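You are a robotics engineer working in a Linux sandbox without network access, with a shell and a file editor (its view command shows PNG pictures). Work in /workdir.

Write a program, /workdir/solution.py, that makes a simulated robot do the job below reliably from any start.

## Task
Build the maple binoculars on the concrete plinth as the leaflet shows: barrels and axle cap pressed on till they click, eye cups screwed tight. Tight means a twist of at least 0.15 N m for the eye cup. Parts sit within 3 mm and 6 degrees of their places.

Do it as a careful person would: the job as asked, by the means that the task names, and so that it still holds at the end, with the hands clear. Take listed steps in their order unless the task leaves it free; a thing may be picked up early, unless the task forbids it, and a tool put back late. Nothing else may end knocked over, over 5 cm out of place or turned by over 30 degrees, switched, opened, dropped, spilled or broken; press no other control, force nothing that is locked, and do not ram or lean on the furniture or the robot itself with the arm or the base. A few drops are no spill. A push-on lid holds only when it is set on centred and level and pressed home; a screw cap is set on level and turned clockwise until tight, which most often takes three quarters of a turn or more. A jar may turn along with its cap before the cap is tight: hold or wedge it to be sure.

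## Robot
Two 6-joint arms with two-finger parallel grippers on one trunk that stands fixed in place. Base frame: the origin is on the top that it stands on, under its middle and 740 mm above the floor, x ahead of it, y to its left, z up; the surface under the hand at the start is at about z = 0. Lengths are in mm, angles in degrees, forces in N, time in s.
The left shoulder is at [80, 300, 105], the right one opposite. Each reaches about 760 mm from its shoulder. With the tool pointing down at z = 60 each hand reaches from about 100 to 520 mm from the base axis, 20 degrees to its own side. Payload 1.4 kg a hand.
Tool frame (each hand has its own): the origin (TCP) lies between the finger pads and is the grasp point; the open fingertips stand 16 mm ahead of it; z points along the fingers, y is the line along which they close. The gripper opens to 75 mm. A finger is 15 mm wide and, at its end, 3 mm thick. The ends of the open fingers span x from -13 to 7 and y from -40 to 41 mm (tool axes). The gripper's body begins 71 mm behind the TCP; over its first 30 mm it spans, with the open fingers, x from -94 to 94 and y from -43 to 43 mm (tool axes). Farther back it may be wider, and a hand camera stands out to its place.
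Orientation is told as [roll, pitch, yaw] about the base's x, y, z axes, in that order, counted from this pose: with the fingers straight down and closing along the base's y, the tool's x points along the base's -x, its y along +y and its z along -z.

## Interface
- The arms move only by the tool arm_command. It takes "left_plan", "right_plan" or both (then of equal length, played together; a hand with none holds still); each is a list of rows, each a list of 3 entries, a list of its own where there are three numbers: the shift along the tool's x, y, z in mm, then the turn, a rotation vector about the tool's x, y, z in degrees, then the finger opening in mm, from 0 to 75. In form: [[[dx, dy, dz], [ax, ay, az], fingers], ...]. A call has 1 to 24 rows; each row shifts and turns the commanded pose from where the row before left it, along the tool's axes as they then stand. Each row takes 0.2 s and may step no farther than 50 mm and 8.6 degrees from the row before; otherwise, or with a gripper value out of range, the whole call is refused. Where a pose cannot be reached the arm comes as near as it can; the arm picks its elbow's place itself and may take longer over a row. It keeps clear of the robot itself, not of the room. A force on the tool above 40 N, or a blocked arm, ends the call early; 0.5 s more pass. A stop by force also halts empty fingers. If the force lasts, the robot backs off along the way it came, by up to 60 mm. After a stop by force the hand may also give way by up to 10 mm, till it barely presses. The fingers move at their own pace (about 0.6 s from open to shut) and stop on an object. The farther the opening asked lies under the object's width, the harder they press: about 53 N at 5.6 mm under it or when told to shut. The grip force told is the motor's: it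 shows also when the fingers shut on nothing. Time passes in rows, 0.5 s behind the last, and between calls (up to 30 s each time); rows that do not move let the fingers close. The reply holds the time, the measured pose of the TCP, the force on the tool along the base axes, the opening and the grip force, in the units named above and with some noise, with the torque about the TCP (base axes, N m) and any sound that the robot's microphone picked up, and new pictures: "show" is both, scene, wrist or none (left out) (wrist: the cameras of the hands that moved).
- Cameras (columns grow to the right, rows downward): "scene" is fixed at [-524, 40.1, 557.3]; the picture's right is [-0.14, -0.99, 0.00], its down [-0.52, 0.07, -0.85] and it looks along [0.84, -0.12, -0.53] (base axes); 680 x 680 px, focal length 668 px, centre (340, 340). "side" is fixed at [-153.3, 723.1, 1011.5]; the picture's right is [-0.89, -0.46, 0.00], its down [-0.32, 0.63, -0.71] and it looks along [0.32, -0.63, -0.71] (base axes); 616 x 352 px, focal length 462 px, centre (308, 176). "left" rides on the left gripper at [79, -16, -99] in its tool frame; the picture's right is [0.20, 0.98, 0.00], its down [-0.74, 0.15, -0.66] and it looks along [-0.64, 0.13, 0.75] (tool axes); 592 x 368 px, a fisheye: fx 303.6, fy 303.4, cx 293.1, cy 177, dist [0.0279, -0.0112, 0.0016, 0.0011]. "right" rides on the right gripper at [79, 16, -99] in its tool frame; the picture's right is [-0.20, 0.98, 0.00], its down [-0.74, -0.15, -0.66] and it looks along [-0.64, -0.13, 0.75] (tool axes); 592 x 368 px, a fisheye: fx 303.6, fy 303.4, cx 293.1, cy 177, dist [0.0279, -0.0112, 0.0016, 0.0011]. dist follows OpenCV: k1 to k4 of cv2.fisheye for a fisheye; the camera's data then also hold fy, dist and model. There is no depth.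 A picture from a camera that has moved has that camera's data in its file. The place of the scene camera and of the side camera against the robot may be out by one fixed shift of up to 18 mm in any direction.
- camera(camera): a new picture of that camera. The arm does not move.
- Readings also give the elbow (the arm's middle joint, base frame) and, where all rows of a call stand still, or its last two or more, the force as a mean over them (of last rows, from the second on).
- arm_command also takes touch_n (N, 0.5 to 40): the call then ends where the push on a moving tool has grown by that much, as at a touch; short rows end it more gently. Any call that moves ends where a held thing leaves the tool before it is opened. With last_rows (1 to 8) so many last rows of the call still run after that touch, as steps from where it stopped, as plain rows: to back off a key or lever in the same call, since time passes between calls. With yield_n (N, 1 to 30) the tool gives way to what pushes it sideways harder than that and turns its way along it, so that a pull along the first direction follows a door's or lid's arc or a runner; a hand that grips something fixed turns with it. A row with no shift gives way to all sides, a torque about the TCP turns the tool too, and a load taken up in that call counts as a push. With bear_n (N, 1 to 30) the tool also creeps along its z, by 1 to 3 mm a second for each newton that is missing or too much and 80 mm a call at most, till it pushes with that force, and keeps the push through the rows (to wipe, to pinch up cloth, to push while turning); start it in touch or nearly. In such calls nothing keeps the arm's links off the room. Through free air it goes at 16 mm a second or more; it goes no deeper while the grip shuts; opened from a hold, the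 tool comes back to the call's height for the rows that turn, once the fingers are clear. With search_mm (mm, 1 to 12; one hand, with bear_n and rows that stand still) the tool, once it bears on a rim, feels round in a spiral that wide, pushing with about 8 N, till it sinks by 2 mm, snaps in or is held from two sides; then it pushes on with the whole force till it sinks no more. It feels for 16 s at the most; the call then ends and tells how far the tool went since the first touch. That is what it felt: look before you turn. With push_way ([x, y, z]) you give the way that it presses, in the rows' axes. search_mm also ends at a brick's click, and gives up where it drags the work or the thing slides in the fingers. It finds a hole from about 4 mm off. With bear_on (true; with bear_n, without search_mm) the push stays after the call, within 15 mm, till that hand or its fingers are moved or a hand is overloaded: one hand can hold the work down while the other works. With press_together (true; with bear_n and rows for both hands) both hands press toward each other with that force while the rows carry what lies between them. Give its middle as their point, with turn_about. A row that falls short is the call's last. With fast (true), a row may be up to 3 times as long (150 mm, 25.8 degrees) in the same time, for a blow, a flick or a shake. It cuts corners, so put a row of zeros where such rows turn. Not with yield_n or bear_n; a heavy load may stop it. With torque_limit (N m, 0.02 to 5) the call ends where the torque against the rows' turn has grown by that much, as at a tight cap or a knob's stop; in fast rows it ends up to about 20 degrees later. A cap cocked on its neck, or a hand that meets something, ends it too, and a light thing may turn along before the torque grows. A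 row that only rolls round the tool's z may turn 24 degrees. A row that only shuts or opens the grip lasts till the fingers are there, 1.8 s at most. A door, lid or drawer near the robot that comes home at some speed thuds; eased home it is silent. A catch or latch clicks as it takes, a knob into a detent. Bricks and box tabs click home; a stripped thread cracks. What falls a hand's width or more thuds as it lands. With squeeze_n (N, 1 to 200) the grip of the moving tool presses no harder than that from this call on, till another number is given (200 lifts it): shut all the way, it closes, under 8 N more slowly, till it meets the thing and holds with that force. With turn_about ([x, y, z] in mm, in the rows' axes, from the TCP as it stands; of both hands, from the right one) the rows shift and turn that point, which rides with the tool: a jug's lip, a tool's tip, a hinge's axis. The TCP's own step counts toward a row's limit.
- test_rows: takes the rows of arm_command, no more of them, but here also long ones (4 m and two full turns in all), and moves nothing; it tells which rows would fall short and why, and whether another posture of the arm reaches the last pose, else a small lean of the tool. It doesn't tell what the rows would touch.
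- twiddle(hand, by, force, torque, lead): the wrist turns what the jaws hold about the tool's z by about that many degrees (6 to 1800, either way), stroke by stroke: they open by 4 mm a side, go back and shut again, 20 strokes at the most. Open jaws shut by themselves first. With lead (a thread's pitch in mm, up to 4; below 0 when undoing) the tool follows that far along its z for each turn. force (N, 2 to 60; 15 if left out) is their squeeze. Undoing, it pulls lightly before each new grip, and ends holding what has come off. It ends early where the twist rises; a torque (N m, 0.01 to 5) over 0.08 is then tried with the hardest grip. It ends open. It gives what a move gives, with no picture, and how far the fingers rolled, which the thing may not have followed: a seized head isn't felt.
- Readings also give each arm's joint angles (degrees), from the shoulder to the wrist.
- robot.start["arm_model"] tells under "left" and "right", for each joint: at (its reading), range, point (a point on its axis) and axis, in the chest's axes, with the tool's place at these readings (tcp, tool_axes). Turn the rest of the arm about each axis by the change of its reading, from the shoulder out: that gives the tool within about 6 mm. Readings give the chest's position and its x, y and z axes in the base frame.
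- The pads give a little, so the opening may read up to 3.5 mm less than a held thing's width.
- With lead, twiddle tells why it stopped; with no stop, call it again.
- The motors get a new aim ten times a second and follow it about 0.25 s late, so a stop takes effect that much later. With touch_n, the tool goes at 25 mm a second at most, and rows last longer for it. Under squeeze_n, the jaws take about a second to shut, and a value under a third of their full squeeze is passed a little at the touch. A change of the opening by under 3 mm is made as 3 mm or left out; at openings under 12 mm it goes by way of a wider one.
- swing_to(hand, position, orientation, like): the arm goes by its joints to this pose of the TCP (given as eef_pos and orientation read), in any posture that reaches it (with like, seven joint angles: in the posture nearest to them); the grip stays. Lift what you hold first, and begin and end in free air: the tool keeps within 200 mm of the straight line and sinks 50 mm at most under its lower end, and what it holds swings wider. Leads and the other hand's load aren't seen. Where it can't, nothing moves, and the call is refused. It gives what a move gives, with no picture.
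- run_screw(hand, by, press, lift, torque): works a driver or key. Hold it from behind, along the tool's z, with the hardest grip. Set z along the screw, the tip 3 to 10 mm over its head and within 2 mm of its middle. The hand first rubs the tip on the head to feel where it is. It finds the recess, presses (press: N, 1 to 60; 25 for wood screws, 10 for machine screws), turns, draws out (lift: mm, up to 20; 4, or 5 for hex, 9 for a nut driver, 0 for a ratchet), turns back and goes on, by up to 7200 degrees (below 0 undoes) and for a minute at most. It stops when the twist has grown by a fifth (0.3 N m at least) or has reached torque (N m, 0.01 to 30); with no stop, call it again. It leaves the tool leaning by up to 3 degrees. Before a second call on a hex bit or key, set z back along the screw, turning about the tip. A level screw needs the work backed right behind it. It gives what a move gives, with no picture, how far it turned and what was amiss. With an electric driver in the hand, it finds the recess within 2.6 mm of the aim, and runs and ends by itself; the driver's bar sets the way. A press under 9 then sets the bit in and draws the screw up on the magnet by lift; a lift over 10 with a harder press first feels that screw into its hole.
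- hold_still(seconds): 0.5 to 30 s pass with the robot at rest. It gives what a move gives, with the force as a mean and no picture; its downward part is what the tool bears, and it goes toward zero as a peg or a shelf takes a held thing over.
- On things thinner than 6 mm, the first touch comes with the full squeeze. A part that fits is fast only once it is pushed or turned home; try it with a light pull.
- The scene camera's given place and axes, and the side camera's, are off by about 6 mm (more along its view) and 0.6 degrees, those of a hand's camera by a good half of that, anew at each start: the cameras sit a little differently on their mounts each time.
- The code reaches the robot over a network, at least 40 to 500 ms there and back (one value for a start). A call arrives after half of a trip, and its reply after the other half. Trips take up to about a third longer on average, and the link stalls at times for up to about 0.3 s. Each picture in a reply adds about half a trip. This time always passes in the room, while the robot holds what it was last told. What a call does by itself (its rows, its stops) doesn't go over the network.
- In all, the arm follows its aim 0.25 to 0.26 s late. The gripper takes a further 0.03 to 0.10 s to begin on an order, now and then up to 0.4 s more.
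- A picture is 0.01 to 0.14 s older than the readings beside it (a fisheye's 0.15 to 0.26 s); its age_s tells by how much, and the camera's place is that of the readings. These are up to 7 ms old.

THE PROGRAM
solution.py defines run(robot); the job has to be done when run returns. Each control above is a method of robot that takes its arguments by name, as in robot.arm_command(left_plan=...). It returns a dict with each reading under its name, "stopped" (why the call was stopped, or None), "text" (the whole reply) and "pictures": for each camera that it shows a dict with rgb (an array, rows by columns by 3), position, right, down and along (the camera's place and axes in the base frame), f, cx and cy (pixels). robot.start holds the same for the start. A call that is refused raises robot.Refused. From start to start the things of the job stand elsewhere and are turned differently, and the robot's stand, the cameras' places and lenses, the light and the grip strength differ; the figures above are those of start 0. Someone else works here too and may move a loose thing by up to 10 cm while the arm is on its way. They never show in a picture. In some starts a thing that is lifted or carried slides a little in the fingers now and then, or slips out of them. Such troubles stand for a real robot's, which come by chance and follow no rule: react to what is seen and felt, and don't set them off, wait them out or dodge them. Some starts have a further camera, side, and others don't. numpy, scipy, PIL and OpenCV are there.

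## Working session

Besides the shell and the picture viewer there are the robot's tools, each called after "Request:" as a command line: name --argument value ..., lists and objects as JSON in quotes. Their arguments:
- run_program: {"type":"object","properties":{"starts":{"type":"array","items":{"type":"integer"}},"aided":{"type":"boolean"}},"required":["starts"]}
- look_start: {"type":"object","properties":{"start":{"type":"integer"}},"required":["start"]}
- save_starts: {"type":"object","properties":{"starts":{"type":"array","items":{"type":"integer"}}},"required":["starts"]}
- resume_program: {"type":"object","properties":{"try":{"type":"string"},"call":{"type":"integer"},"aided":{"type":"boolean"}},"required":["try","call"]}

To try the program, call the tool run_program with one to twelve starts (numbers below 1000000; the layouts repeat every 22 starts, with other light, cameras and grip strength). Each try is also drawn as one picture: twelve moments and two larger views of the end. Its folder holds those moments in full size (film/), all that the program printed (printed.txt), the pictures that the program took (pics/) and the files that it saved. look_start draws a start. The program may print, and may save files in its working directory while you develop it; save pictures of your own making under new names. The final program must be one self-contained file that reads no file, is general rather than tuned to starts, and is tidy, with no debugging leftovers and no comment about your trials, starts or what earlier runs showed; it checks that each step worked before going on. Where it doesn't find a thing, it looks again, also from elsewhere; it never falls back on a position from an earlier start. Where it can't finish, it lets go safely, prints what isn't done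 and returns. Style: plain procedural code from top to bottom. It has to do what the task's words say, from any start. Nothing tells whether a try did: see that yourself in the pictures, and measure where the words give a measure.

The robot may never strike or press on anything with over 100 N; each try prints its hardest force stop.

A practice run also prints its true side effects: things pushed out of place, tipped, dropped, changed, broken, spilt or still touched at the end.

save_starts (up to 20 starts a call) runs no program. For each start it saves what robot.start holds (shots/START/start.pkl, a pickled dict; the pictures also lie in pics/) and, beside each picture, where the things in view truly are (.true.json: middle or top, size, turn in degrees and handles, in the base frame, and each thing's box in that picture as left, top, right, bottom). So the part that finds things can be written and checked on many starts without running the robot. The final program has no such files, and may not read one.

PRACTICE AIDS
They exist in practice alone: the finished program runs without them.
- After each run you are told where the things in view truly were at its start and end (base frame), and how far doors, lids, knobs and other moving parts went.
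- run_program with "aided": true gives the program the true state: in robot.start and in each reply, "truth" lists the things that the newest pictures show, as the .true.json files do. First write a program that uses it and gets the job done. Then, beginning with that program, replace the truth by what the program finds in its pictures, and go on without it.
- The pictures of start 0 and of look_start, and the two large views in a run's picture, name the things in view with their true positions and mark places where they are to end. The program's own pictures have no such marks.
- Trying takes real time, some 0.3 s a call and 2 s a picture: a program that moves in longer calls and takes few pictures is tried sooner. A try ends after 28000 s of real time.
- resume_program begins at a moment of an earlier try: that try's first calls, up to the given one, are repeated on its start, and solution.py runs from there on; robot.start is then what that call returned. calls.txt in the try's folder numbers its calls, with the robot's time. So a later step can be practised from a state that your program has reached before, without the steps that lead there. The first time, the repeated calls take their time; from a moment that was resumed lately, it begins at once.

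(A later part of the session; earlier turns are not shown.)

```bash
cd /workdir/runs; grep -v "stops so far" 039_start21/log.txt | awk '/=== 15 eye/{f=1} f{print}' | grep -v "settle" | cut -c1-200 | awk '/look . 18 HELD/{c++; if(c%4) next} {print}' | head -90
```

```text
[1517] carry_out === 15 eye cup cpu 163 real 2916
[1517]  pick right eye cup7 at [219.  77.] slant 0 w 31 cost 4.6 tilt 25 q [ 67.  20. 105.  31.  -4.  -7.] -> [ 344. -191.  180.] slant 0 q [22. -4. 91. 69.  4. 10.]
[1520]   look r 18  
[1522]   look r 18  cup7:92
[1532]   look r 18  cup7:91
[1533]  pick -> width 28.8 in hand off plan [-2.06 -1.11 -1.63  0.61  0.43 -0.05]
[1533]  put_on eye cup
[1542]   level_out -> al/ac [-0.92  0.65] over-top 3.8 over-seat 12.7 tilt [ 0.2  -0.06] yaw 0.0 F [2.0, 0.2, 1.4] w 28.8
[1542]   BIAS [0.66 1.58]
[1542]   engage eye cup
[1546]     look r 18 HELD 89% step [ 0.1  -0.04  0.1   0.48  0.19 -0.23] bri1:75 hou3:84 hou5:88 cup7:90 eye9:99 rin11:88 rin13:69 yok6:75 bar17:100 cap16:77 pli0:97 eye8:90
[1558]     look r 18 HELD 94% step [ 0.29 -0.07 -0.18  0.02  0.32 -0.  ] bri1:72 hou3:84 hou5:88 cup7:94 eye9:96 rin11:95 rin13:63 yok6:76 bar17:96 cap16:90 pli0:98 eye8:93
[1558]    line_up -> PECK want [-0.07 -0.01] got [0.05 0.07] yaw 0.00 0.00
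[1559]    dip -> al/ac [0.53 0.16] over-top -0.8 over-seat 8.2 tilt [ 1.14 -0.29] yaw 0.0 F [-3.5, -2.2, -3.0] w 28.8 
[1561]    press -> al/ac [ 0.16 -0.28] over-top -4.5 over-seat 4.4 tilt [2.09 0.31] yaw 0.0 F [2.4, -0.5, -0.4] w 28.8 
[1561]   engage -> al/ac [ 0.16 -0.28] over-top -4.5 over-seat 4.4 tilt [2.09 0.31] yaw 0.0 F [2.4, -0.5, -0.4] w 28.8
[1562]   slide_home -> al/ac [-2.06 -0.8 ] over-top -4.2 over-seat 4.8 tilt [-0.37 -0.09] yaw 0.0 F [-0.8, 0.2, 0.6] w 28.8 
[1565]    look r 18  bri1:67 hou3:83 hou5:93 cup7:88 rin11:71 rin13:79 yok6:70 bar17:100 cap16:78 pli0:93 eye8:91
[1565]   find_on_guides -> 0.88 [0.12 0.15 3.35 0.  ]
[1565]  screw_tight 
[1565]   best_stroke -> right tilt 25 yaws [425 335] cost 13.9
[1567]   look r 18  hou3:77 hou5:74 cup7:80 eye9:85 rin11:78 rin13:69 yok6:80 cap16:69 eye8:95
[1570]   look r 18  bri1:78 hou3:86 hou5:86 cup7:86 eye9:78 rin11:65 rin13:69 yok6:85 cap16:82 eye8:93
[1572]   look r 18  bri1:89 hou3:84 hou5:83 cup7:92 eye9:78 rin11:74 rin13:55 yok6:81 cap16:90 eye8:94
[1575]   turn_through -> False Tz [0.16] w 27.4 grip 58.9 z 3.51
[1579]   look r 18  bri1:94 hou3:82 hou5:86 cup7:90 eye9:66 rin11:55 rin13:54 yok6:84 cap16:83 eye8:93
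[1583]   turn_through -> False Tz [0.12] w 27.3 grip 58.9 z 3.20
[1587]   look r 18  bri1:91 hou3:84 hou5:88 cup7:90 eye9:56 rin11:61 rin13:67 yok6:81 cap16:91 eye8:94
[1590]   turn_through -> False Tz [0.14] w 27.3 grip 59.3 z 2.89
[1594]   look r 18  bri1:86 hou3:86 hou5:82 cup7:87 eye9:51 rin11:78 rin13:53 yok6:82 cap16:96 eye8:90
[1597]   turn_through -> False Tz [0.15] w 27.3 grip 58.8 z 2.64
[1601]   look r 18  bri1:100 hou3:84 hou5:79 cup7:82 rin11:74 rin13:52 yok6:84 cap16:92 eye8:92
[1605]   turn_through -> False Tz [0.13] w 27.2 grip 58.4 z 2.18
[1609]   look r 18  bri1:89 hou3:85 hou5:79 cup7:77 eye9:58 rin11:64 yok6:85 cap16:93 eye8:96
[1612]   turn_through -> False Tz [0.11] w 27.3 grip 59.4 z 1.95
[1616]   look r 18  bri1:70 hou3:87 hou5:85 cup7:82 eye9:54 rin11:66 rin13:61 yok6:81 cap16:92 eye8:95
[1618]   turn_through -> False Tz [0.12] w 27.4 grip 58.7 z 1.80
[1622]   look r 18  bri1:94 hou3:83 hou5:81 cup7:85 eye9:51 rin11:83 rin13:57 yok6:81 cap16:96 eye8:94
[1627]   turn_through -> False Tz [0.15] w 27.3 grip 58.9 z 1.36
[1631]   look r 18  bri1:91 hou3:88 hou5:86 cup7:85 eye9:50 rin11:72 yok6:80 cap16:87 eye8:98
[1633]   turn_through -> False Tz [0.1] w 27.4 grip 59.3 z 1.04
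[1637]   look r 18  bri1:59 hou3:85 hou5:82 cup7:85 rin11:53 rin13:51 yok6:61 cap16:88 eye8:92
[1640]   turn_through -> False Tz [0.1] w 27.6 grip 58.9 z 0.70
[1644]   look r 18  bri1:65 hou3:88 hou5:78 cup7:83 cap16:84 eye8:94
[1647]   turn_through -> False Tz [0.09] w 27.4 grip 58.8 z 0.38
[1651]   look r 18  bri1:75 hou3:84 hou5:78 cup7:92 cap16:84 eye8:94
[1655]   turn_through -> False Tz [0.08] w 27.4 grip 59.1 z 0.16
[1659]   look r 18  bri1:73 hou3:86 hou5:81 cup7:90 cap16:78 eye8:85
[1664]   turn_through -> False Tz [0.14] w 27.4 grip 58.8 z -0.04
[1668]   look r 18  bri1:68 hou3:87 hou5:86 cup7:96 rin13:52 cap16:69 eye8:74
   !! #1672 stopped in row 13 (right hand): the torque grew by the amount asked; the commanded pose is now the measured one stopped in row 13 (right hand): the torque grew by the amount asked; the com
[1677]   turn_through -> True Tz [-0.1, 0.35, 0.37, 0.44, 0.47] w 27.4 grip 59.3 z -0.34
[1681]   look r 18  bri1:71 hou3:78 hou5:65 cup7:86 bar17:93 pli0:90 eye8:81
[1681] carry_out -> PLACED eye cup [-0.22 -1.07 -0.68  0.  ] slant 0.3
[1681] carry_out === 16 eye cup cpu 168 real 3658
[1681]  pick right eye cup15 at [ 709. -456.] slant 0 w 31 cost 9.3 tilt 49 q [-13.  64.  43.  26.   1.   1.] -> [ 390. -235.  180.] slant 0 q [ 16. -19. 114.  38.  11.  10.]
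[1683]   look r 18  cup15:90
[1686]   look r 18  cup15:87
   !! #1691 stopped in row 3 (right hand): the force on the tool passed its limit at 40 N (the readings are from after the stop); the commanded pose is now the measured one stopped in row 3 (right han
[1696]   look r 18  cup15:70
[1697]  pick -> width 27.2 in hand off plan [ 2.94 -0.83 -1.43  0.79  1.49  0.07]
[1697]  put_on eye cup
[1705]   level_out -> al/ac [-0.66 -0.13] over-top 3.3 over-seat 11.9 tilt [ 0.16 -0.06] yaw 0.0 F [-0.4, 1.3, -0.3] w 27.2
[1705]   engage eye cup
[1709]     look r 18 HELD 61% step [-0.06 -0.12  0.17  0.27 -0.26 -0.37] hou3:88 cup7:98 rin11:80 rin13:73 yok6:94 cap16:92 cup15:62 eye8:97
[1722]     look r 18 HELD 86% step [ 2.29 -0.15 -1.3   0.1   8.13 -0.29] SLID hou3:91 cup7:97 rin11:86 rin13:80 yok6:94 cap16:91 cup15:86 eye8:94
[1723]     level_out -> al/ac [-0.54  0.01] over-top 7.6 over-seat 16.2 tilt [-1.09 -0.35] yaw 0.0 F [0.3, 0.0, -1.6] w 27.2
[1733]    line_up -> PECK want [-0.02  0.04] got [-0.17 -0.12] yaw 0.00 0.00
[1734]    dip -> al/ac [0.23 1.88] over-top -3.0 over-seat 5.6 tilt [1.71 2.26] yaw 0.0 F [-1.2, -1.1, -0.9] w 27.2 
[1736]    press -> al/ac [0.62 0.18] over-top -2.5 over-seat 6.1 tilt [1.68 2.23] yaw 0.0 F [1.0, 0.6, 2.1] w 27.2 
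[1737]    dip -> al/ac [-1.96  0.15] over-top 4.7 over-seat 13.3 tilt [0.57 1.84] yaw 0.0 F [3.2, 1.3, -0.6] w 27.2 
[1738]     look r 18 HELD 76% step [-0.21  0.08 -0.71 -1.01  3.09  1.34] SLID cap16:63 cup15:76
[1754]     level_out -> al/ac [-7.79 -2.29] over-top -1.0 over-seat 7.6 tilt [1.35 0.25] yaw 0.0 F [2.9, 0.4, 2.3] w 27.2
[1767]     level_out -> al/ac [-9.81 -0.98] over-top -2.0 over-seat 6.6 tilt [ 1.86 -0.24] yaw 0.0 F [-0.7, 0.6, 0.5] w 27.2
[1781]     level_out -> al/ac [-9.99  0.11] over-top 0.1 over-seat 8.8 tilt [ 1.61 -0.45] yaw 0.0 F [0.0, 0.7, 2.3] w 27.2
[1782]     look r 18 HELD 93% step [-0.61 -0.03 -0.46  0.79 -6.09 -0.95] SLID cup7:78 cup15:94
[1794]     level_out -> al/ac [-5.07 -1.21] over-top 1.6 over-seat 10.2 tilt [0.38 0.15] yaw 0.0 F [1.2, 0.7, 1.1] w 27.2
[1805]     look r 18 HELD 90% step [ 0.08 -0.02 -0.03  0.02 -0.02 -0.03] cup7:62 eye9:51 rin11:51 yok6:60 cup15:90
[1807]    line_up -> PECK want [ 1.01 -0.11] got [-6.06 -0.33] yaw 0.00 0.00
[1818]     look r 18 HELD 89% step [-0.08 -0.04 -0.12  0.28 -0.72 -0.39] yok6:54 cup15:90
[1831]     look r 18 HELD 89% step [ 0.01 -0.01 -0.07  0.05 -0.46 -0.06] hou3:75 cup7:75 yok6:58 cap16:52 cup15:89
[1836]    line_up -> PECK want [ 1.11 -0.01] got [-9.07  0.02] yaw 0.00 0.00
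[1844]     look r 18 HELD 85% step [ 0.   -0.02 -0.05  0.06 -0.61 -0.08] hou3:65 cup7:52 yok6:53 cup15:86
[1857]     look r 18 HELD 94% step [ 0.06  0.04 -0.27  0.03 -1.07 -0.01] cup7:70 rin11:90 yok6:76 cup15:94 eye8:86
[1866]    line_up -> PECK want [ 0.99 -0.02] got [-7.84 -0.11] yaw 0.00 0.00
[1870]     look r 18 HELD 93% step [ 0.   -0.05 -0.15  0.06 -1.02 -0.05] cup7:60 rin11:85 yok6:77 cup15:94 eye8:82
[1883]     look r 18 HELD 93% step [-0.07 -0.06  0.11  0.03 -0.65 -0.02] hou3:90 cup7:51 yok6:58 cup15:94
[1895]    line_up -> PECK want [1.07 0.09] got [-8.55  0.63] yaw 0.00 0.00
[1896]     look r 18 HELD 93% step [-0.15 -0.03  0.05  0.16 -0.96 -0.21] hou3:75 cup7:56 cap16:55 cup15:94
[1901] PRINT dev calls
```

```bash
cd /workdir/runs; grep -v "stops so far" 039_start25/log.txt | awk '/=== 9 yoke/{f=1} f{print} /sticks on/{exit}' | cut -c1-200 | tail -50
```

```text
[780]   best_push -> None
[780]   best_move -> cost 28.2 onward 23.0
[780]   best_push -> None
[780]   pick right yoke6 at [ 516. -413.] slant 0 w 30 cost 28.9 tilt 17 q [-14.  45.  66.  60. -14. -55.] -> [148.  16.   0.] slant 0 q [ 72.  18. 107.  57. -18. -98.]
[782]    look r 18  bar3:96 pli0:99 hoo11:65
[785]    look r 18  pli0:99 yok6:98
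[790]    settle 4 steps [-0.68 -0.09 -2.33  0.08  0.06  0.16] -> [ 1.37 -0.56 -0.02  0.02 -0.32 -0.06] 1.1
[792]    look r 18  pli0:98 yok6:99
[794]   pick -> width 28.4 in hand off plan [-0.74 -0.86  0.11  0.51 -0.08  0.15]
[797]   look r 18 HELD 98% step [ 0.04  0.04 -0.13 -0.18  0.09  0.04] yok6:98
[800]   look r 18 HELD 98% step [-0.04 -0.03  0.   -0.22 -0.01  0.1 ] eye7:99 yok6:98
[804]   look r 18  
[804]  move_nearer -> True [148.96  14.1   -0.01] slant 0.0
[804] carry_out -> 
[804] carry_out === 9 yoke cpu 62 real 1537
[804]  best_move -> cost 28.1 onward 23.1
[804]  pick right yoke6 at [149.  14.] slant 0 w 30 cost 23.5 tilt -30 q [ 58.  30. 104.  59. -29.  65.] -> [ 365. -213.  142.] slant 0 q [ 34.  10.  97.  75.  29. -87.]
[808]   look r 18  
[811]   look r 18  yok6:80
   !! #813 stopped in row 3 (right hand): the force on the tool passed its limit at 40 N (the readings are from after the stop); the commanded pose is now the measured one stopped in row 3 (right hand
[813]   settle 1 steps [-2.37 -0.65 -3.05 -0.29  0.16  0.23] -> [ 0.46 -0.72  0.46 -0.04  0.   -0.23] 0.8
[816]   look r 18  yok6:92
[817]  pick -> width 28.8 in hand off plan [ 0.58 -0.73 -0.06  0.3  -0.16  0.23]
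[817]  put_on yoke
[820]   look r 18 HELD 90% step [ 0.48 -0.04 -0.77 -0.43  0.24  0.02] bri2:100 pli0:100 hou1:75 yok6:91
[823]   look r 18 HELD 84% step [ 0.35  0.   -0.64 -0.74  0.04 -0.23] pli0:100 hou1:76 yok6:84
[834]    settle 10 steps [ 1.5   1.53 -1.46 -1.17  2.1  -1.12] -> [-1.12 -0.03  0.69 -0.81  1.36 -1.57] 2.9
[834]   level_out -> al/ac [-0.18 -1.1 ] over-top 3.8 over-seat 50.1 tilt [-0.55  1.48] yaw 1.6 F [0.0, 0.8, 0.0] w 28.8
[834]   engage yoke
[835]     look r 18 HELD 92% step [ 0.39  0.04 -0.63 -0.84  0.22 -0.22] pli0:100 hou1:76 yok6:92
[837]     settle 2 steps [-3.03 -1.46  1.31 -0.22  0.48 -1.73] -> [ 0.69 -1.7   0.41 -1.68  1.18 -0.22] 5.9
[838]     look r 18 HELD 84% step [ 0.35 -0.02 -0.62 -0.63  0.11 -0.13] pli0:100 hou1:85 yok6:85
[840]     settle 2 steps [ 0.83 -1.23  0.19 -1.62  1.18 -0.15] -> [ 0.58  0.01  0.53 -0.69  1.44 -0.  ] 2.3
[841]     look r 18 HELD 88% step [ 0.36  0.   -0.67 -0.83 -0.31 -0.19] pli0:100 hou1:79 yok6:89
[843]     settle 2 steps [ 0.11  0.74  0.38 -0.7   1.56  0.19] -> [-0.22 -0.34 -0.13 -1.16  1.73  0.01] 1.5
[844]     look r 18 HELD 86% step [ 0.45 -0.03 -0.72 -0.48  0.38 -0.05] pli0:100 hou1:74 yok6:86
[846]     settle 2 steps [-0.32 -0.41 -0.41 -1.22  1.73  0.04] -> [-0.34 -0.43 -0.41 -1.22  1.73  0.04] 2.2
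[847]     look r 18 HELD 81% step [ 0.47 -0.06 -0.74 -0.35  0.37  0.04] pli0:100 hou1:74 yok6:81
[850]     settle 3 steps [-0.47 -0.31 -0.49 -1.3   1.72  0.03] -> [-0.85 -0.81  0.92 -1.09  1.57  0.04] 3.1
[851]     look r 18 HELD 88% step [ 0.47 -0.06 -0.69 -0.29  0.47  0.12] pli0:97 hou1:80 yok6:88
[852]     settle 1 steps [-0.88 -0.05  0.62 -1.04  1.58  0.03] -> [-0.27  0.1   0.27 -1.11  1.51  0.03] 1.0
[853]     look r 18 HELD 85% step [ 0.44 -0.06 -0.65 -0.29  0.58  0.09] pli0:100 hou1:84 yok6:86
[855]     settle 2 steps [-0.72 -0.24  0.25 -1.19  1.52  0.02] -> [-0.94 -0.69  0.4  -1.35  1.56  0.02] 3.4
[856]     look r 18 HELD 82% step [ 0.33  0.01 -0.53 -0.88  0.3  -0.29] pli0:100 hou1:85 yok6:83
[858]     settle 2 steps [-0.58 -0.38  0.58 -1.27  1.5   0.02] -> [-0.28 -0.19 -0.46 -1.38  1.67  0.02] 1.6
[859]     look r 18 HELD 89% step [ 0.44 -0.05 -0.74 -0.44  0.12  0.02] pli0:100 hou1:84 yok6:90
[859]    line_up -> PECK want [-0.01  0.01] got [ 0.19 -0.33] yaw -0.02 0.09
[860]    dip -> al/ac [-0.75 -1.23] over-top -4.6 over-seat 41.7 tilt [-0.51  1.03] yaw -0.1 F [-2.1, -0.4, -3.1] w 28.8 
[860]   engage -> al/ac [-0.75 -1.23] over-top -4.6 over-seat 41.7 tilt [-0.51  1.03] yaw -0.1 F [-2.1, -0.4, -3.1] w 28.8
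[868] PRINT Trying again: the yoke sticks on its way down.
```

```bash
cd /workdir; wc -l src/*; cat src/1_base.py src/2_arm.py
```

```text
   241 src/1_base.py
   154 src/2_arm.py
   437 src/3_see.py
   164 src/4_find.py
   336 src/5_move.py
   258 src/6_survey.py
   274 src/7_hand.py
   537 src/8_build.py
   144 src/9_run.py
  2545 total
"""Builds the maple binoculars on the concrete plinth, as the leaflet shows.

The hand cameras find the parts by colour and outline. Every picture is matched
against edge models of the parts, and one Kalman filter keeps both the parts'
poses and the errors of the arms' readings. Each part is then gripped, measured
in the hand, lined up over its place, put on, and checked.

Lengths are in mm, angles in degrees, forces in N. A pose is a 4 x 4 matrix.
"""
import itertools
from types import SimpleNamespace as Record

import cv2
import numpy as np
from numpy.linalg import inv, norm
from scipy.linalg import block_diag
from scipy.spatial import ConvexHull

DEG = np.pi / 180
UP = np.array([0.0, 0.0, 1.0])
job = Record()  # all that is known about the robot and the table; filled by begin()


class Trouble(Exception):
    """A step has not worked."""


# ---------------------------------------------------------------- poses

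def rotation(vector):
    return cv2.Rodrigues(np.array(vector, float) * DEG)[0]


def rotvec(matrix):
    return cv2.Rodrigues(np.ascontiguousarray(matrix[:3, :3]))[0].ravel() / DEG


def shift(x=0.0, y=0.0, z=0.0):
    pose = np.eye(4)
    pose[:3, 3] = x, y, z
    return pose


def turn(axis, angle):
    """The pose, or array of poses, turned about axis 0, 1 or 2."""
    angle = np.asarray(angle, float) * DEG
    i, j = (axis + 1) % 3, (axis + 2) % 3
    pose = np.zeros(angle.shape + (4, 4))
    pose[..., axis, axis] = pose[..., 3, 3] = 1
    pose[..., i, i] = pose[..., j, j] = np.cos(angle)
    pose[..., j, i] = np.sin(angle)
    pose[..., i, j] = -np.sin(angle)
    return pose


def apply(pose, points):
    return points @ np.swapaxes(pose[..., :3, :3], -1, -2) + (
        pose[:3, 3] if pose.ndim == 2 else pose[..., None, :3, 3])


def nudge(pose, step):
    """The pose shifted by step[:3] and turned about its own origin by step[3:]."""
    moved = pose.copy()
    moved[:3, 3] += step[:3]
    moved[:3, :3] = rotation(step[3:]) @ pose[:3, :3]
    return moved


def gap(start, end):
    """The step that nudges start into end."""
    return np.r_[end[:3, 3] - start[:3, 3], rotvec(end[:3, :3] @ start[:3, :3].T)]


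def lever(offset):
    """Maps a step of a body to the step of its point at this offset."""
    matrix = np.eye(6)
    matrix[:3, 3:] = np.cross(np.eye(3), offset).T * DEG
    return matrix


def unit(vectors):
    return vectors / (norm(vectors, axis=-1, keepdims=True) + 1e-12)


def wrap(angle, period=360):
    return (angle + period / 2) % period - period / 2


def heading(vector):
    return np.arctan2(vector[1], vector[0]) / DEG


def slant(pose):
    """The angle between the pose's z and the vertical."""
    return np.arccos(np.clip(pose[2, 2], -1, 1)) / DEG


def grid(*axes):
    return np.stack(np.meshgrid(*axes, indexing="ij"), -1).reshape(-1, len(axes)).astype(float)


# ---------------------------------------------------------------- the shapes of the parts

AROUND = turn(2, np.arange(1, 360, 2))[:, :2, 0]
CHAMFER = 0.4


def solid(z0, z1, r0, r1=None, x=(0, 0), y=0, narrow=0.0, holes=(), chamfers=(CHAMFER, CHAMFER)):
    """A layer of a part: all within a radius of a flat core, less round holes (x, radius).

    The radius goes from r0 at the bottom to r1 at the top, and loses narrow per mm of x.
    The outer edges at the bottom and at the top lose the chamfers.
    """
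    return Record(z0=z0, z1=z1, r0=r0, r1=r0 if r1 is None else r1, x0=x[0], x1=x[1], y=y,
                  narrow=narrow, holes=holes, chamfers=chamfers)


def side_distance(layer, points):
    x, y, z = points[..., 0], np.abs(points[..., 1]), points[..., 2]
    core = np.minimum(np.maximum(x - 1.08 * layer.narrow * y, layer.x0), layer.x1)
    radius = layer.r0 - layer.narrow * (core - layer.x0)
    if layer.r1 != layer.r0:
        radius = radius + np.interp(z, [layer.z0, layer.z1], [0, layer.r1 - layer.r0])
    return np.hypot(x - core, np.maximum(y - layer.y, 0)) - radius


def distance_to(layers, points):
    """The signed distance of points from a shape whose holes are filled."""
    nearest = np.full(points.shape[:-1], np.inf)
    for layer in layers:
        side = side_distance(layer, points)
        level = np.maximum(layer.z0 - points[..., 2], points[..., 2] - layer.z1)
        both = np.hypot(np.maximum(side, 0), np.maximum(level, 0))
        nearest = np.minimum(nearest, both + np.minimum(np.maximum(side, level), 0))
    return nearest


def filled(layers, points):
    result = np.zeros(len(points), bool)
    for layer in layers:
        inside = (side_distance(layer, points) < 0) & (points[:, 2] > layer.z0) & (points[:, 2] < layer.z1)
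        for x, radius in layer.holes:
            inside &= np.hypot(points[:, 0] - x, points[:, 1]) > radius
        result |= inside
    return result


def outline(layer, radius):
    """The points of a layer's outline that face the directions AROUND."""
    x = np.where(AROUND[:, 0] > layer.narrow, layer.x1, layer.x0)
    core = np.c_[x, np.sign(AROUND[:, 1]) * layer.y]
    return core + AROUND * (radius - layer.narrow * (x - layer.x0))[:, None]


def spread(loop, z, spacing):
    """Evenly spaced points on a closed line at height z, with their tangents."""
    loop = np.vstack([loop, loop[:1]])
    length = np.r_[0, np.cumsum(norm(np.diff(loop, axis=0), axis=1))]
    count = int(np.clip(length[-1] / spacing, 12, 110))
    at = (np.arange(count) + 0.5) * length[-1] / count
    before, after = (np.c_[np.interp(at + d, length, loop[:, 0]), np.interp(at + d, length, loop[:, 1]),
                           np.full(count, z)] for d in (-0.3, 0.3))
    return (before + after) / 2, unit(after - before) * length[-1] / count


def rims(layers):
    """Points on a shape's edges, tangents as long as their spacing, and for outer corners the faces' normals and chamfer."""
    found = []
    for layer in layers:
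        for z, radius, outer in zip((layer.z0, layer.z1), (layer.r0, layer.r1), layer.chamfers):
            for loop, chamfer in [(outline(layer, radius), outer)] + [(AROUND * r + [x, 0], CHAMFER) for x, r in layer.holes]:
                on, along = spread(loop, z, 2.5)
                faces = np.stack([np.cross(unit(along), UP), np.tile(UP, (len(on), 1))], 1)
                signs = grid((-1, 1), (-1, 1))
                inside = np.array([filled(layers, on - (sign * [0.5, 0.1]) @ faces) for sign in signs]).T
                faces *= (inside @ signs * (inside.sum(1, keepdims=True) == 1))[..., None]
                edge = inside.sum(1) % 2 == 1
                found.append((on[edge], along[edge], faces[edge], np.full((edge.sum(), 1), chamfer)))
    return [np.concatenate(column) for column in zip(*found)]


def packing(layers):
    """Balls that cover a shape's surface, as rows of x, y, z and radius."""
    rows = []
    for layer in layers:
        radius = max(layer.r0, layer.r1)
        spans = ((layer.x0 - radius, layer.x1 + radius), (-layer.y - radius, layer.y + radius), (layer.z0, layer.z1))
        rows.append(grid(*[np.linspace(a + 3, b - 3, int((b - a) / 9) + 2) if b - a > 9 else [(a + b) / 2]
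                           for a, b in spans]))
    centres = np.vstack(rows)
    centres = centres[np.abs(distance_to(layers, centres) + 4) < 5]
    return np.c_[centres, np.full(len(centres), 5)]


def shape(colour, layers, period=0, lying=None):
    """A kind of part. It looks alike every period degrees about its z (0: round).

    lying is its slant and the height of its origin when it rests on its side.
    """
    hulls = [np.vstack([np.c_[outline(layer, r)[::6], np.full(30, z)]
                        for z, r in ((layer.z0, layer.r0), (layer.z1, layer.r1))]) for layer in layers]
    skin = np.vstack(hulls)
    middle = (skin.min(0) + skin.max(0)) / 2
    return Record(colour=colour, layers=layers, period=period, lying=lying, height=layers[-1].z1,
                  rims=rims(layers), hulls=hulls, body=[hull for hull, layer in zip(hulls, layers) if layer.r0 + layer.y > 5],
                  balls=packing(layers), skin=skin, middle=middle, size=norm(skin - middle, axis=1).max())


def ring(colour, radius, height):
    return shape(colour, [solid(0, height, radius, holes=[(0, 4.4)], chamfers=(0.4, 0.7))], lying=(90, radius))


BARREL_X, PIN_X = 52, 32  # from the middle of the plinth to a barrel and to an eyepiece pin
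SHAPES = {
    "plinth": shape("concrete", [
        solid(0, 22, 4.2, x=(-90.8, 90.8), y=40.8, chamfers=(0.1, 0)),
        solid(22, 32, 4.2, x=(-90.8, 90.8), y=40.8, holes=[(-BARREL_X, 28.5), (BARREL_X, 28.5)])], period=180),
    "lens hood": shape("walnut", [
        solid(0, 25.7, 27.9, holes=[(0, 18)]), solid(25.7, 32.9, 23.4, holes=[(0, 21.2)], chamfers=(0, 0.2))], lying=(90, 28)),
    "lens": shape("blue", [solid(0, 15, 20.5, chamfers=(1, 1.3))], lying=(90, 20.5)),
    "barrel": shape("maple", [
        solid(0, 15.2, 27.9, 28, holes=[(0, 24.6)], chamfers=(0.2, 0)), solid(15.2, 19.4, 28, 28.1),
        solid(19.4, 52, 28.1, 21.8, chamfers=(0, 0.7)), solid(52, 75, 8, chamfers=(0, 1.3))], lying=(100.6, 31.1)),
    "bridge": shape("walnut", [
        solid(0, 10, 20.7, x=(-BARREL_X, BARREL_X), holes=[(-BARREL_X, 8.6), (BARREL_X, 8.6)], chamfers=(0.4, 0.6)),
        solid(10, 19, 3.9, x=(-30, -30), chamfers=(0, 1.2)), solid(10, 19, 3.9, x=(30, 30), chamfers=(0, 1.2)),
        solid(10, 74, 3.75, chamfers=(0, 1.2))], period=180),
    "prism housing": shape("maple", [
        solid(0, 31.8, 23.8, x=(0, 20), narrow=0.37, chamfers=(0.1, 0.5)),
        solid(31.8, 78, 3.75, x=(20, 20), chamfers=(0, 1.5))], period=360),
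    "yoke": shape("walnut", [
        solid(0, 11, 14.8, x=(-PIN_X, PIN_X), holes=[(-PIN_X, 4.6), (0, 4.6), (PIN_X, 4.6)], chamfers=(0.4, 0.6))], period=180),
    "focus ring": ring("walnut", 13.1, 13),
    "dioptre ring": ring("red", 13.1, 12),
    "axle cap": shape("brass", [solid(0, 10.3, 7.8), solid(10.3, 14.3, 7.8, 4.8)], lying=(90, 8)),
    "long eyepiece": ring("maple", 11.95, 25.9),
    "short eyepiece": ring("maple", 11.95, 13.8),
    "eye cup": shape("black", [
        solid(0, 10, 13.2, holes=[(0, 4.35)]), solid(10, 17.8, 12.8, 15.6, holes=[(0, 9)])], lying=(82, 13)),
}
PAIRED = ("lens hood", "lens", "barrel", "prism housing", "eye cup")


# ---------------------------------------------------------------- the arms

JOINT_AXES = (2, 1, 1, 1, 0, 2)
LINKS = [shift(), shift(20, 0, 105.1), shift(0, 0, 264), shift(-60, 0, 245.05), shift(0, 0, 74), shift()]
TOOL = shift(44, 0, 166.3)
DOWN = turn(1, 180)
LOWEST = np.array([-148, -88, 26, -88, -88, -118])  # a straighter elbow than this cannot be steered
HIGHEST = np.array([148, 118, 175, 88, 88, 118])

STIFFNESS = np.array([1.4, 1.4, 1.4, 0.175, 0.175, 0.175])  # N m for each degree that a joint trails its command
GIVE = np.array([0.35, 0.05, 0.04, 0.07, 0.11, 0.1])  # and how far the link then trails its reading

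# What lies between an arm's readings and its true pose: where its base stands, the joints' zeros,
# their sag under load, a rest that is new in each picture, and how the camera sits on its mount.
ERRORS = 30
BASE, ZERO, FLEX, JITTER, MOUNT = (slice(i, i + 6) for i in range(0, ERRORS, 6))
ERROR_MEAN = np.r_[np.zeros(12), 0, 0.05, 0, 0.57, 1.0, 0, np.zeros(12)]
ERROR_SPREAD = np.array([6, 6, 6, 0.5, 0.5, 0.01,
                         1, 1, 1.5, 2.5, 2.5, 2.5,
                         0.01, 0.06, 0.1, 0.3, 0.5, 0.01,
                         0.06, 0.04, 0.05, 0.1, 0.1, 0.1,
                         2, 2, 2, 0.35, 0.35, 0.35])


def chain(base, joints):
    """The poses of the six links and of the tool, for one posture or an array of them."""
    poses = []
    for j, (link, axis) in enumerate(zip(LINKS, JOINT_AXES)):
        base = base @ link @ turn(axis, joints[..., j])
        poses.append(base)
    return np.stack(poses + [base @ TOOL], -3)


def solve(base, tool):
    """The joint angles for a tool pose, or for an array of them; NaN where the arm is too short."""
    wrist = inv(base) @ tool @ inv(TOOL)
    x, y, z = (wrist[..., i, 3] for i in range(3))
    swivel = np.arctan2(y, x) / DEG
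    hand = turn(2, -swivel) @ wrist
    pitch = np.arctan2(hand[..., 0, 2], hand[..., 2, 2]) % (2 * np.pi)
    out = np.hypot(x, y) - 20 - 74 * np.sin(pitch)
    up = z - 105.1 - 74 * np.cos(pitch)
    upper, fore = 264, np.hypot(60, 245.05)
    cosine = (out ** 2 + up ** 2 - upper ** 2 - fore ** 2) / (2 * upper * fore)
    bend = np.arccos(np.where(np.abs(cosine) <= 1, cosine, np.nan))
    shoulder = np.arctan2(out, up) - np.arctan2(fore * np.sin(bend), upper + fore * cosine)
    elbow = bend + np.arctan2(60, 245.05)
    return np.stack([swivel * DEG, shoulder, elbow, pitch - shoulder - elbow,
                     np.arcsin(-np.clip(hand[..., 1, 2], -1, 1)),
                     np.arctan2(hand[..., 1, 0], hand[..., 1, 1])], -1) / DEG


def joint_axes(poses):
    return np.stack([poses[..., j, :3, axis] for j, axis in enumerate(JOINT_AXES)], -2)


def jacobian(poses, point):
    """How a point on the hand shifts and turns for a degree of each joint."""
    axes = joint_axes(poses)
    return np.vstack([np.cross(axes, point - poses[:6, :3, 3]).T * DEG, axes.T])


def loads(joints):
    """The torque of the arm's weight on each joint, in N m."""
    poses = chain(np.eye(4), joints)
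    at = poses[..., :6, :3, 3]
    hand = (poses[..., 5, :, :] @ [8, 0, 70, 1])[..., None, :3]
    centres = np.concatenate([(at[..., :4, :] + at[..., 1:5, :]) / 2, at[..., 4:5, :], hand], -2)
    weights = 9.81 * np.array([0, 1.2, 1.0, 0.4, 0.4, 0.6])[:, None]
    carried = np.triu(np.ones((6, 6)))
    moments = carried @ (centres * weights) - at * (carried @ weights)
    return (np.cross(moments, -UP) * joint_axes(poses)).sum(-1) / 1000


def true_base(arm):
    return nudge(arm.base, arm.error[BASE])


def joint_error(arm, read):
    return arm.error[ZERO] + arm.error[FLEX] * loads(read) + arm.error[JITTER]


def posture(arm):
    """The joint angles as they truly stand."""
    return arm.read + joint_error(arm, arm.read)


def tool_pose(arm, joints=None):
    return chain(true_base(arm), posture(arm) if joints is None else joints)[..., 6, :, :]


def mount(arm):
    return nudge(arm.mount, arm.error[MOUNT])


def slack(arm, joints):
    """How far the postures are from the nearest joint limit."""
    read = joints - arm.error[ZERO]
    return np.nan_to_num(np.minimum(read - LOWEST, HIGHEST - read).min(-1), nan=-99)


def pointing(yaw, tilt):
    """The tool with level closing line, its fingers leaning by tilt towards the heading yaw."""
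    return turn(2, yaw) @ turn(1, -np.asarray(tilt)) @ DOWN


# ---------------------------------------------------------------- the shape of the hand

# Cuts through a finger: z, x of its back, and its inner and outer face counted from the half opening.
FINGER = np.array([(16, -5.5, 0, 2.7), (-10.8, -29, 1.2, 7.6), (-33, -48, 2.1, 16.7), (-58, -80, 3, 27)])
FINGER_FRONT = 7
PINCH = shift(0.7, 0, 10)  # the point between the pads that is put on a part's axis


def convex(corners):
    return Record(corners=corners, faces=np.unique(ConvexHull(corners).equations.round(4), axis=0))


def finger_piece(cuts, side):
    return convex(np.vstack([grid([back, FINGER_FRONT], [side * inner, side * outer], [z])
                             for z, back, inner, outer in cuts]))


FINGER_PIECES = [(side, finger_piece(cuts, side)) for side in (-1, 1) for cuts in (FINGER[:2], FINGER[1:])]
HAND_PIECES = FINGER_PIECES + [(0, convex(grid([-10, 14], [-66, 66], [-100, -58])))]


def balls_along(start, end, radius, side=0, spacing=None):
    """Rows of x, y, z, radius, and the share of the half opening by which they move along y."""
    count = int(np.ceil(norm(np.subtract(end, start)) / (spacing or radius))) + 1
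    return np.c_[np.linspace(start, end, count), np.tile([radius, side], (count, 1))]


def finger_balls(side):
    rows = []
    for z in (14.6, 11, 6, 0, -7, -15, -25, -36, -48, -58):
        back, inner, outer = (np.interp(-z, -FINGER[:, 0], FINGER[:, i]) for i in (1, 2, 3))
        radius, y = (outer - inner) / 2, side * (outer + inner) / 2
        rows.append(balls_along((back + radius, y, z), (FINGER_FRONT - radius, y, z), radius, side, 2 * radius + 1.5))
    return np.vstack(rows)


def hand_balls(camera):
    body = [balls_along((-72, y, -80), (-8, y, -80), 24, side=y / 41, spacing=32) for y in (-22, -7, 7, 22)]
    return np.vstack([finger_balls(-1), finger_balls(1)] + body + [
        balls_along((-44, 0, -120), (-44, 0, -166), 42), balls_along(camera, camera, 22),
        balls_along((0, camera[1], -130), (60, camera[1], -112), 14, spacing=20)])


LINK_BALLS = {1: balls_along((0, 0, 70), (0, 0, 230), 40),
              2: np.vstack([balls_along((0, 0, 0), (-55, 0, 25), 60), balls_along((-60, 0, 65), (-60, 0, 245), 40)]),
              3: np.vstack([balls_along((0, 0, 37), (0, 0, 74), 40), balls_along((-35, 0, 74), (-60, 0, 74), 38)])}
```

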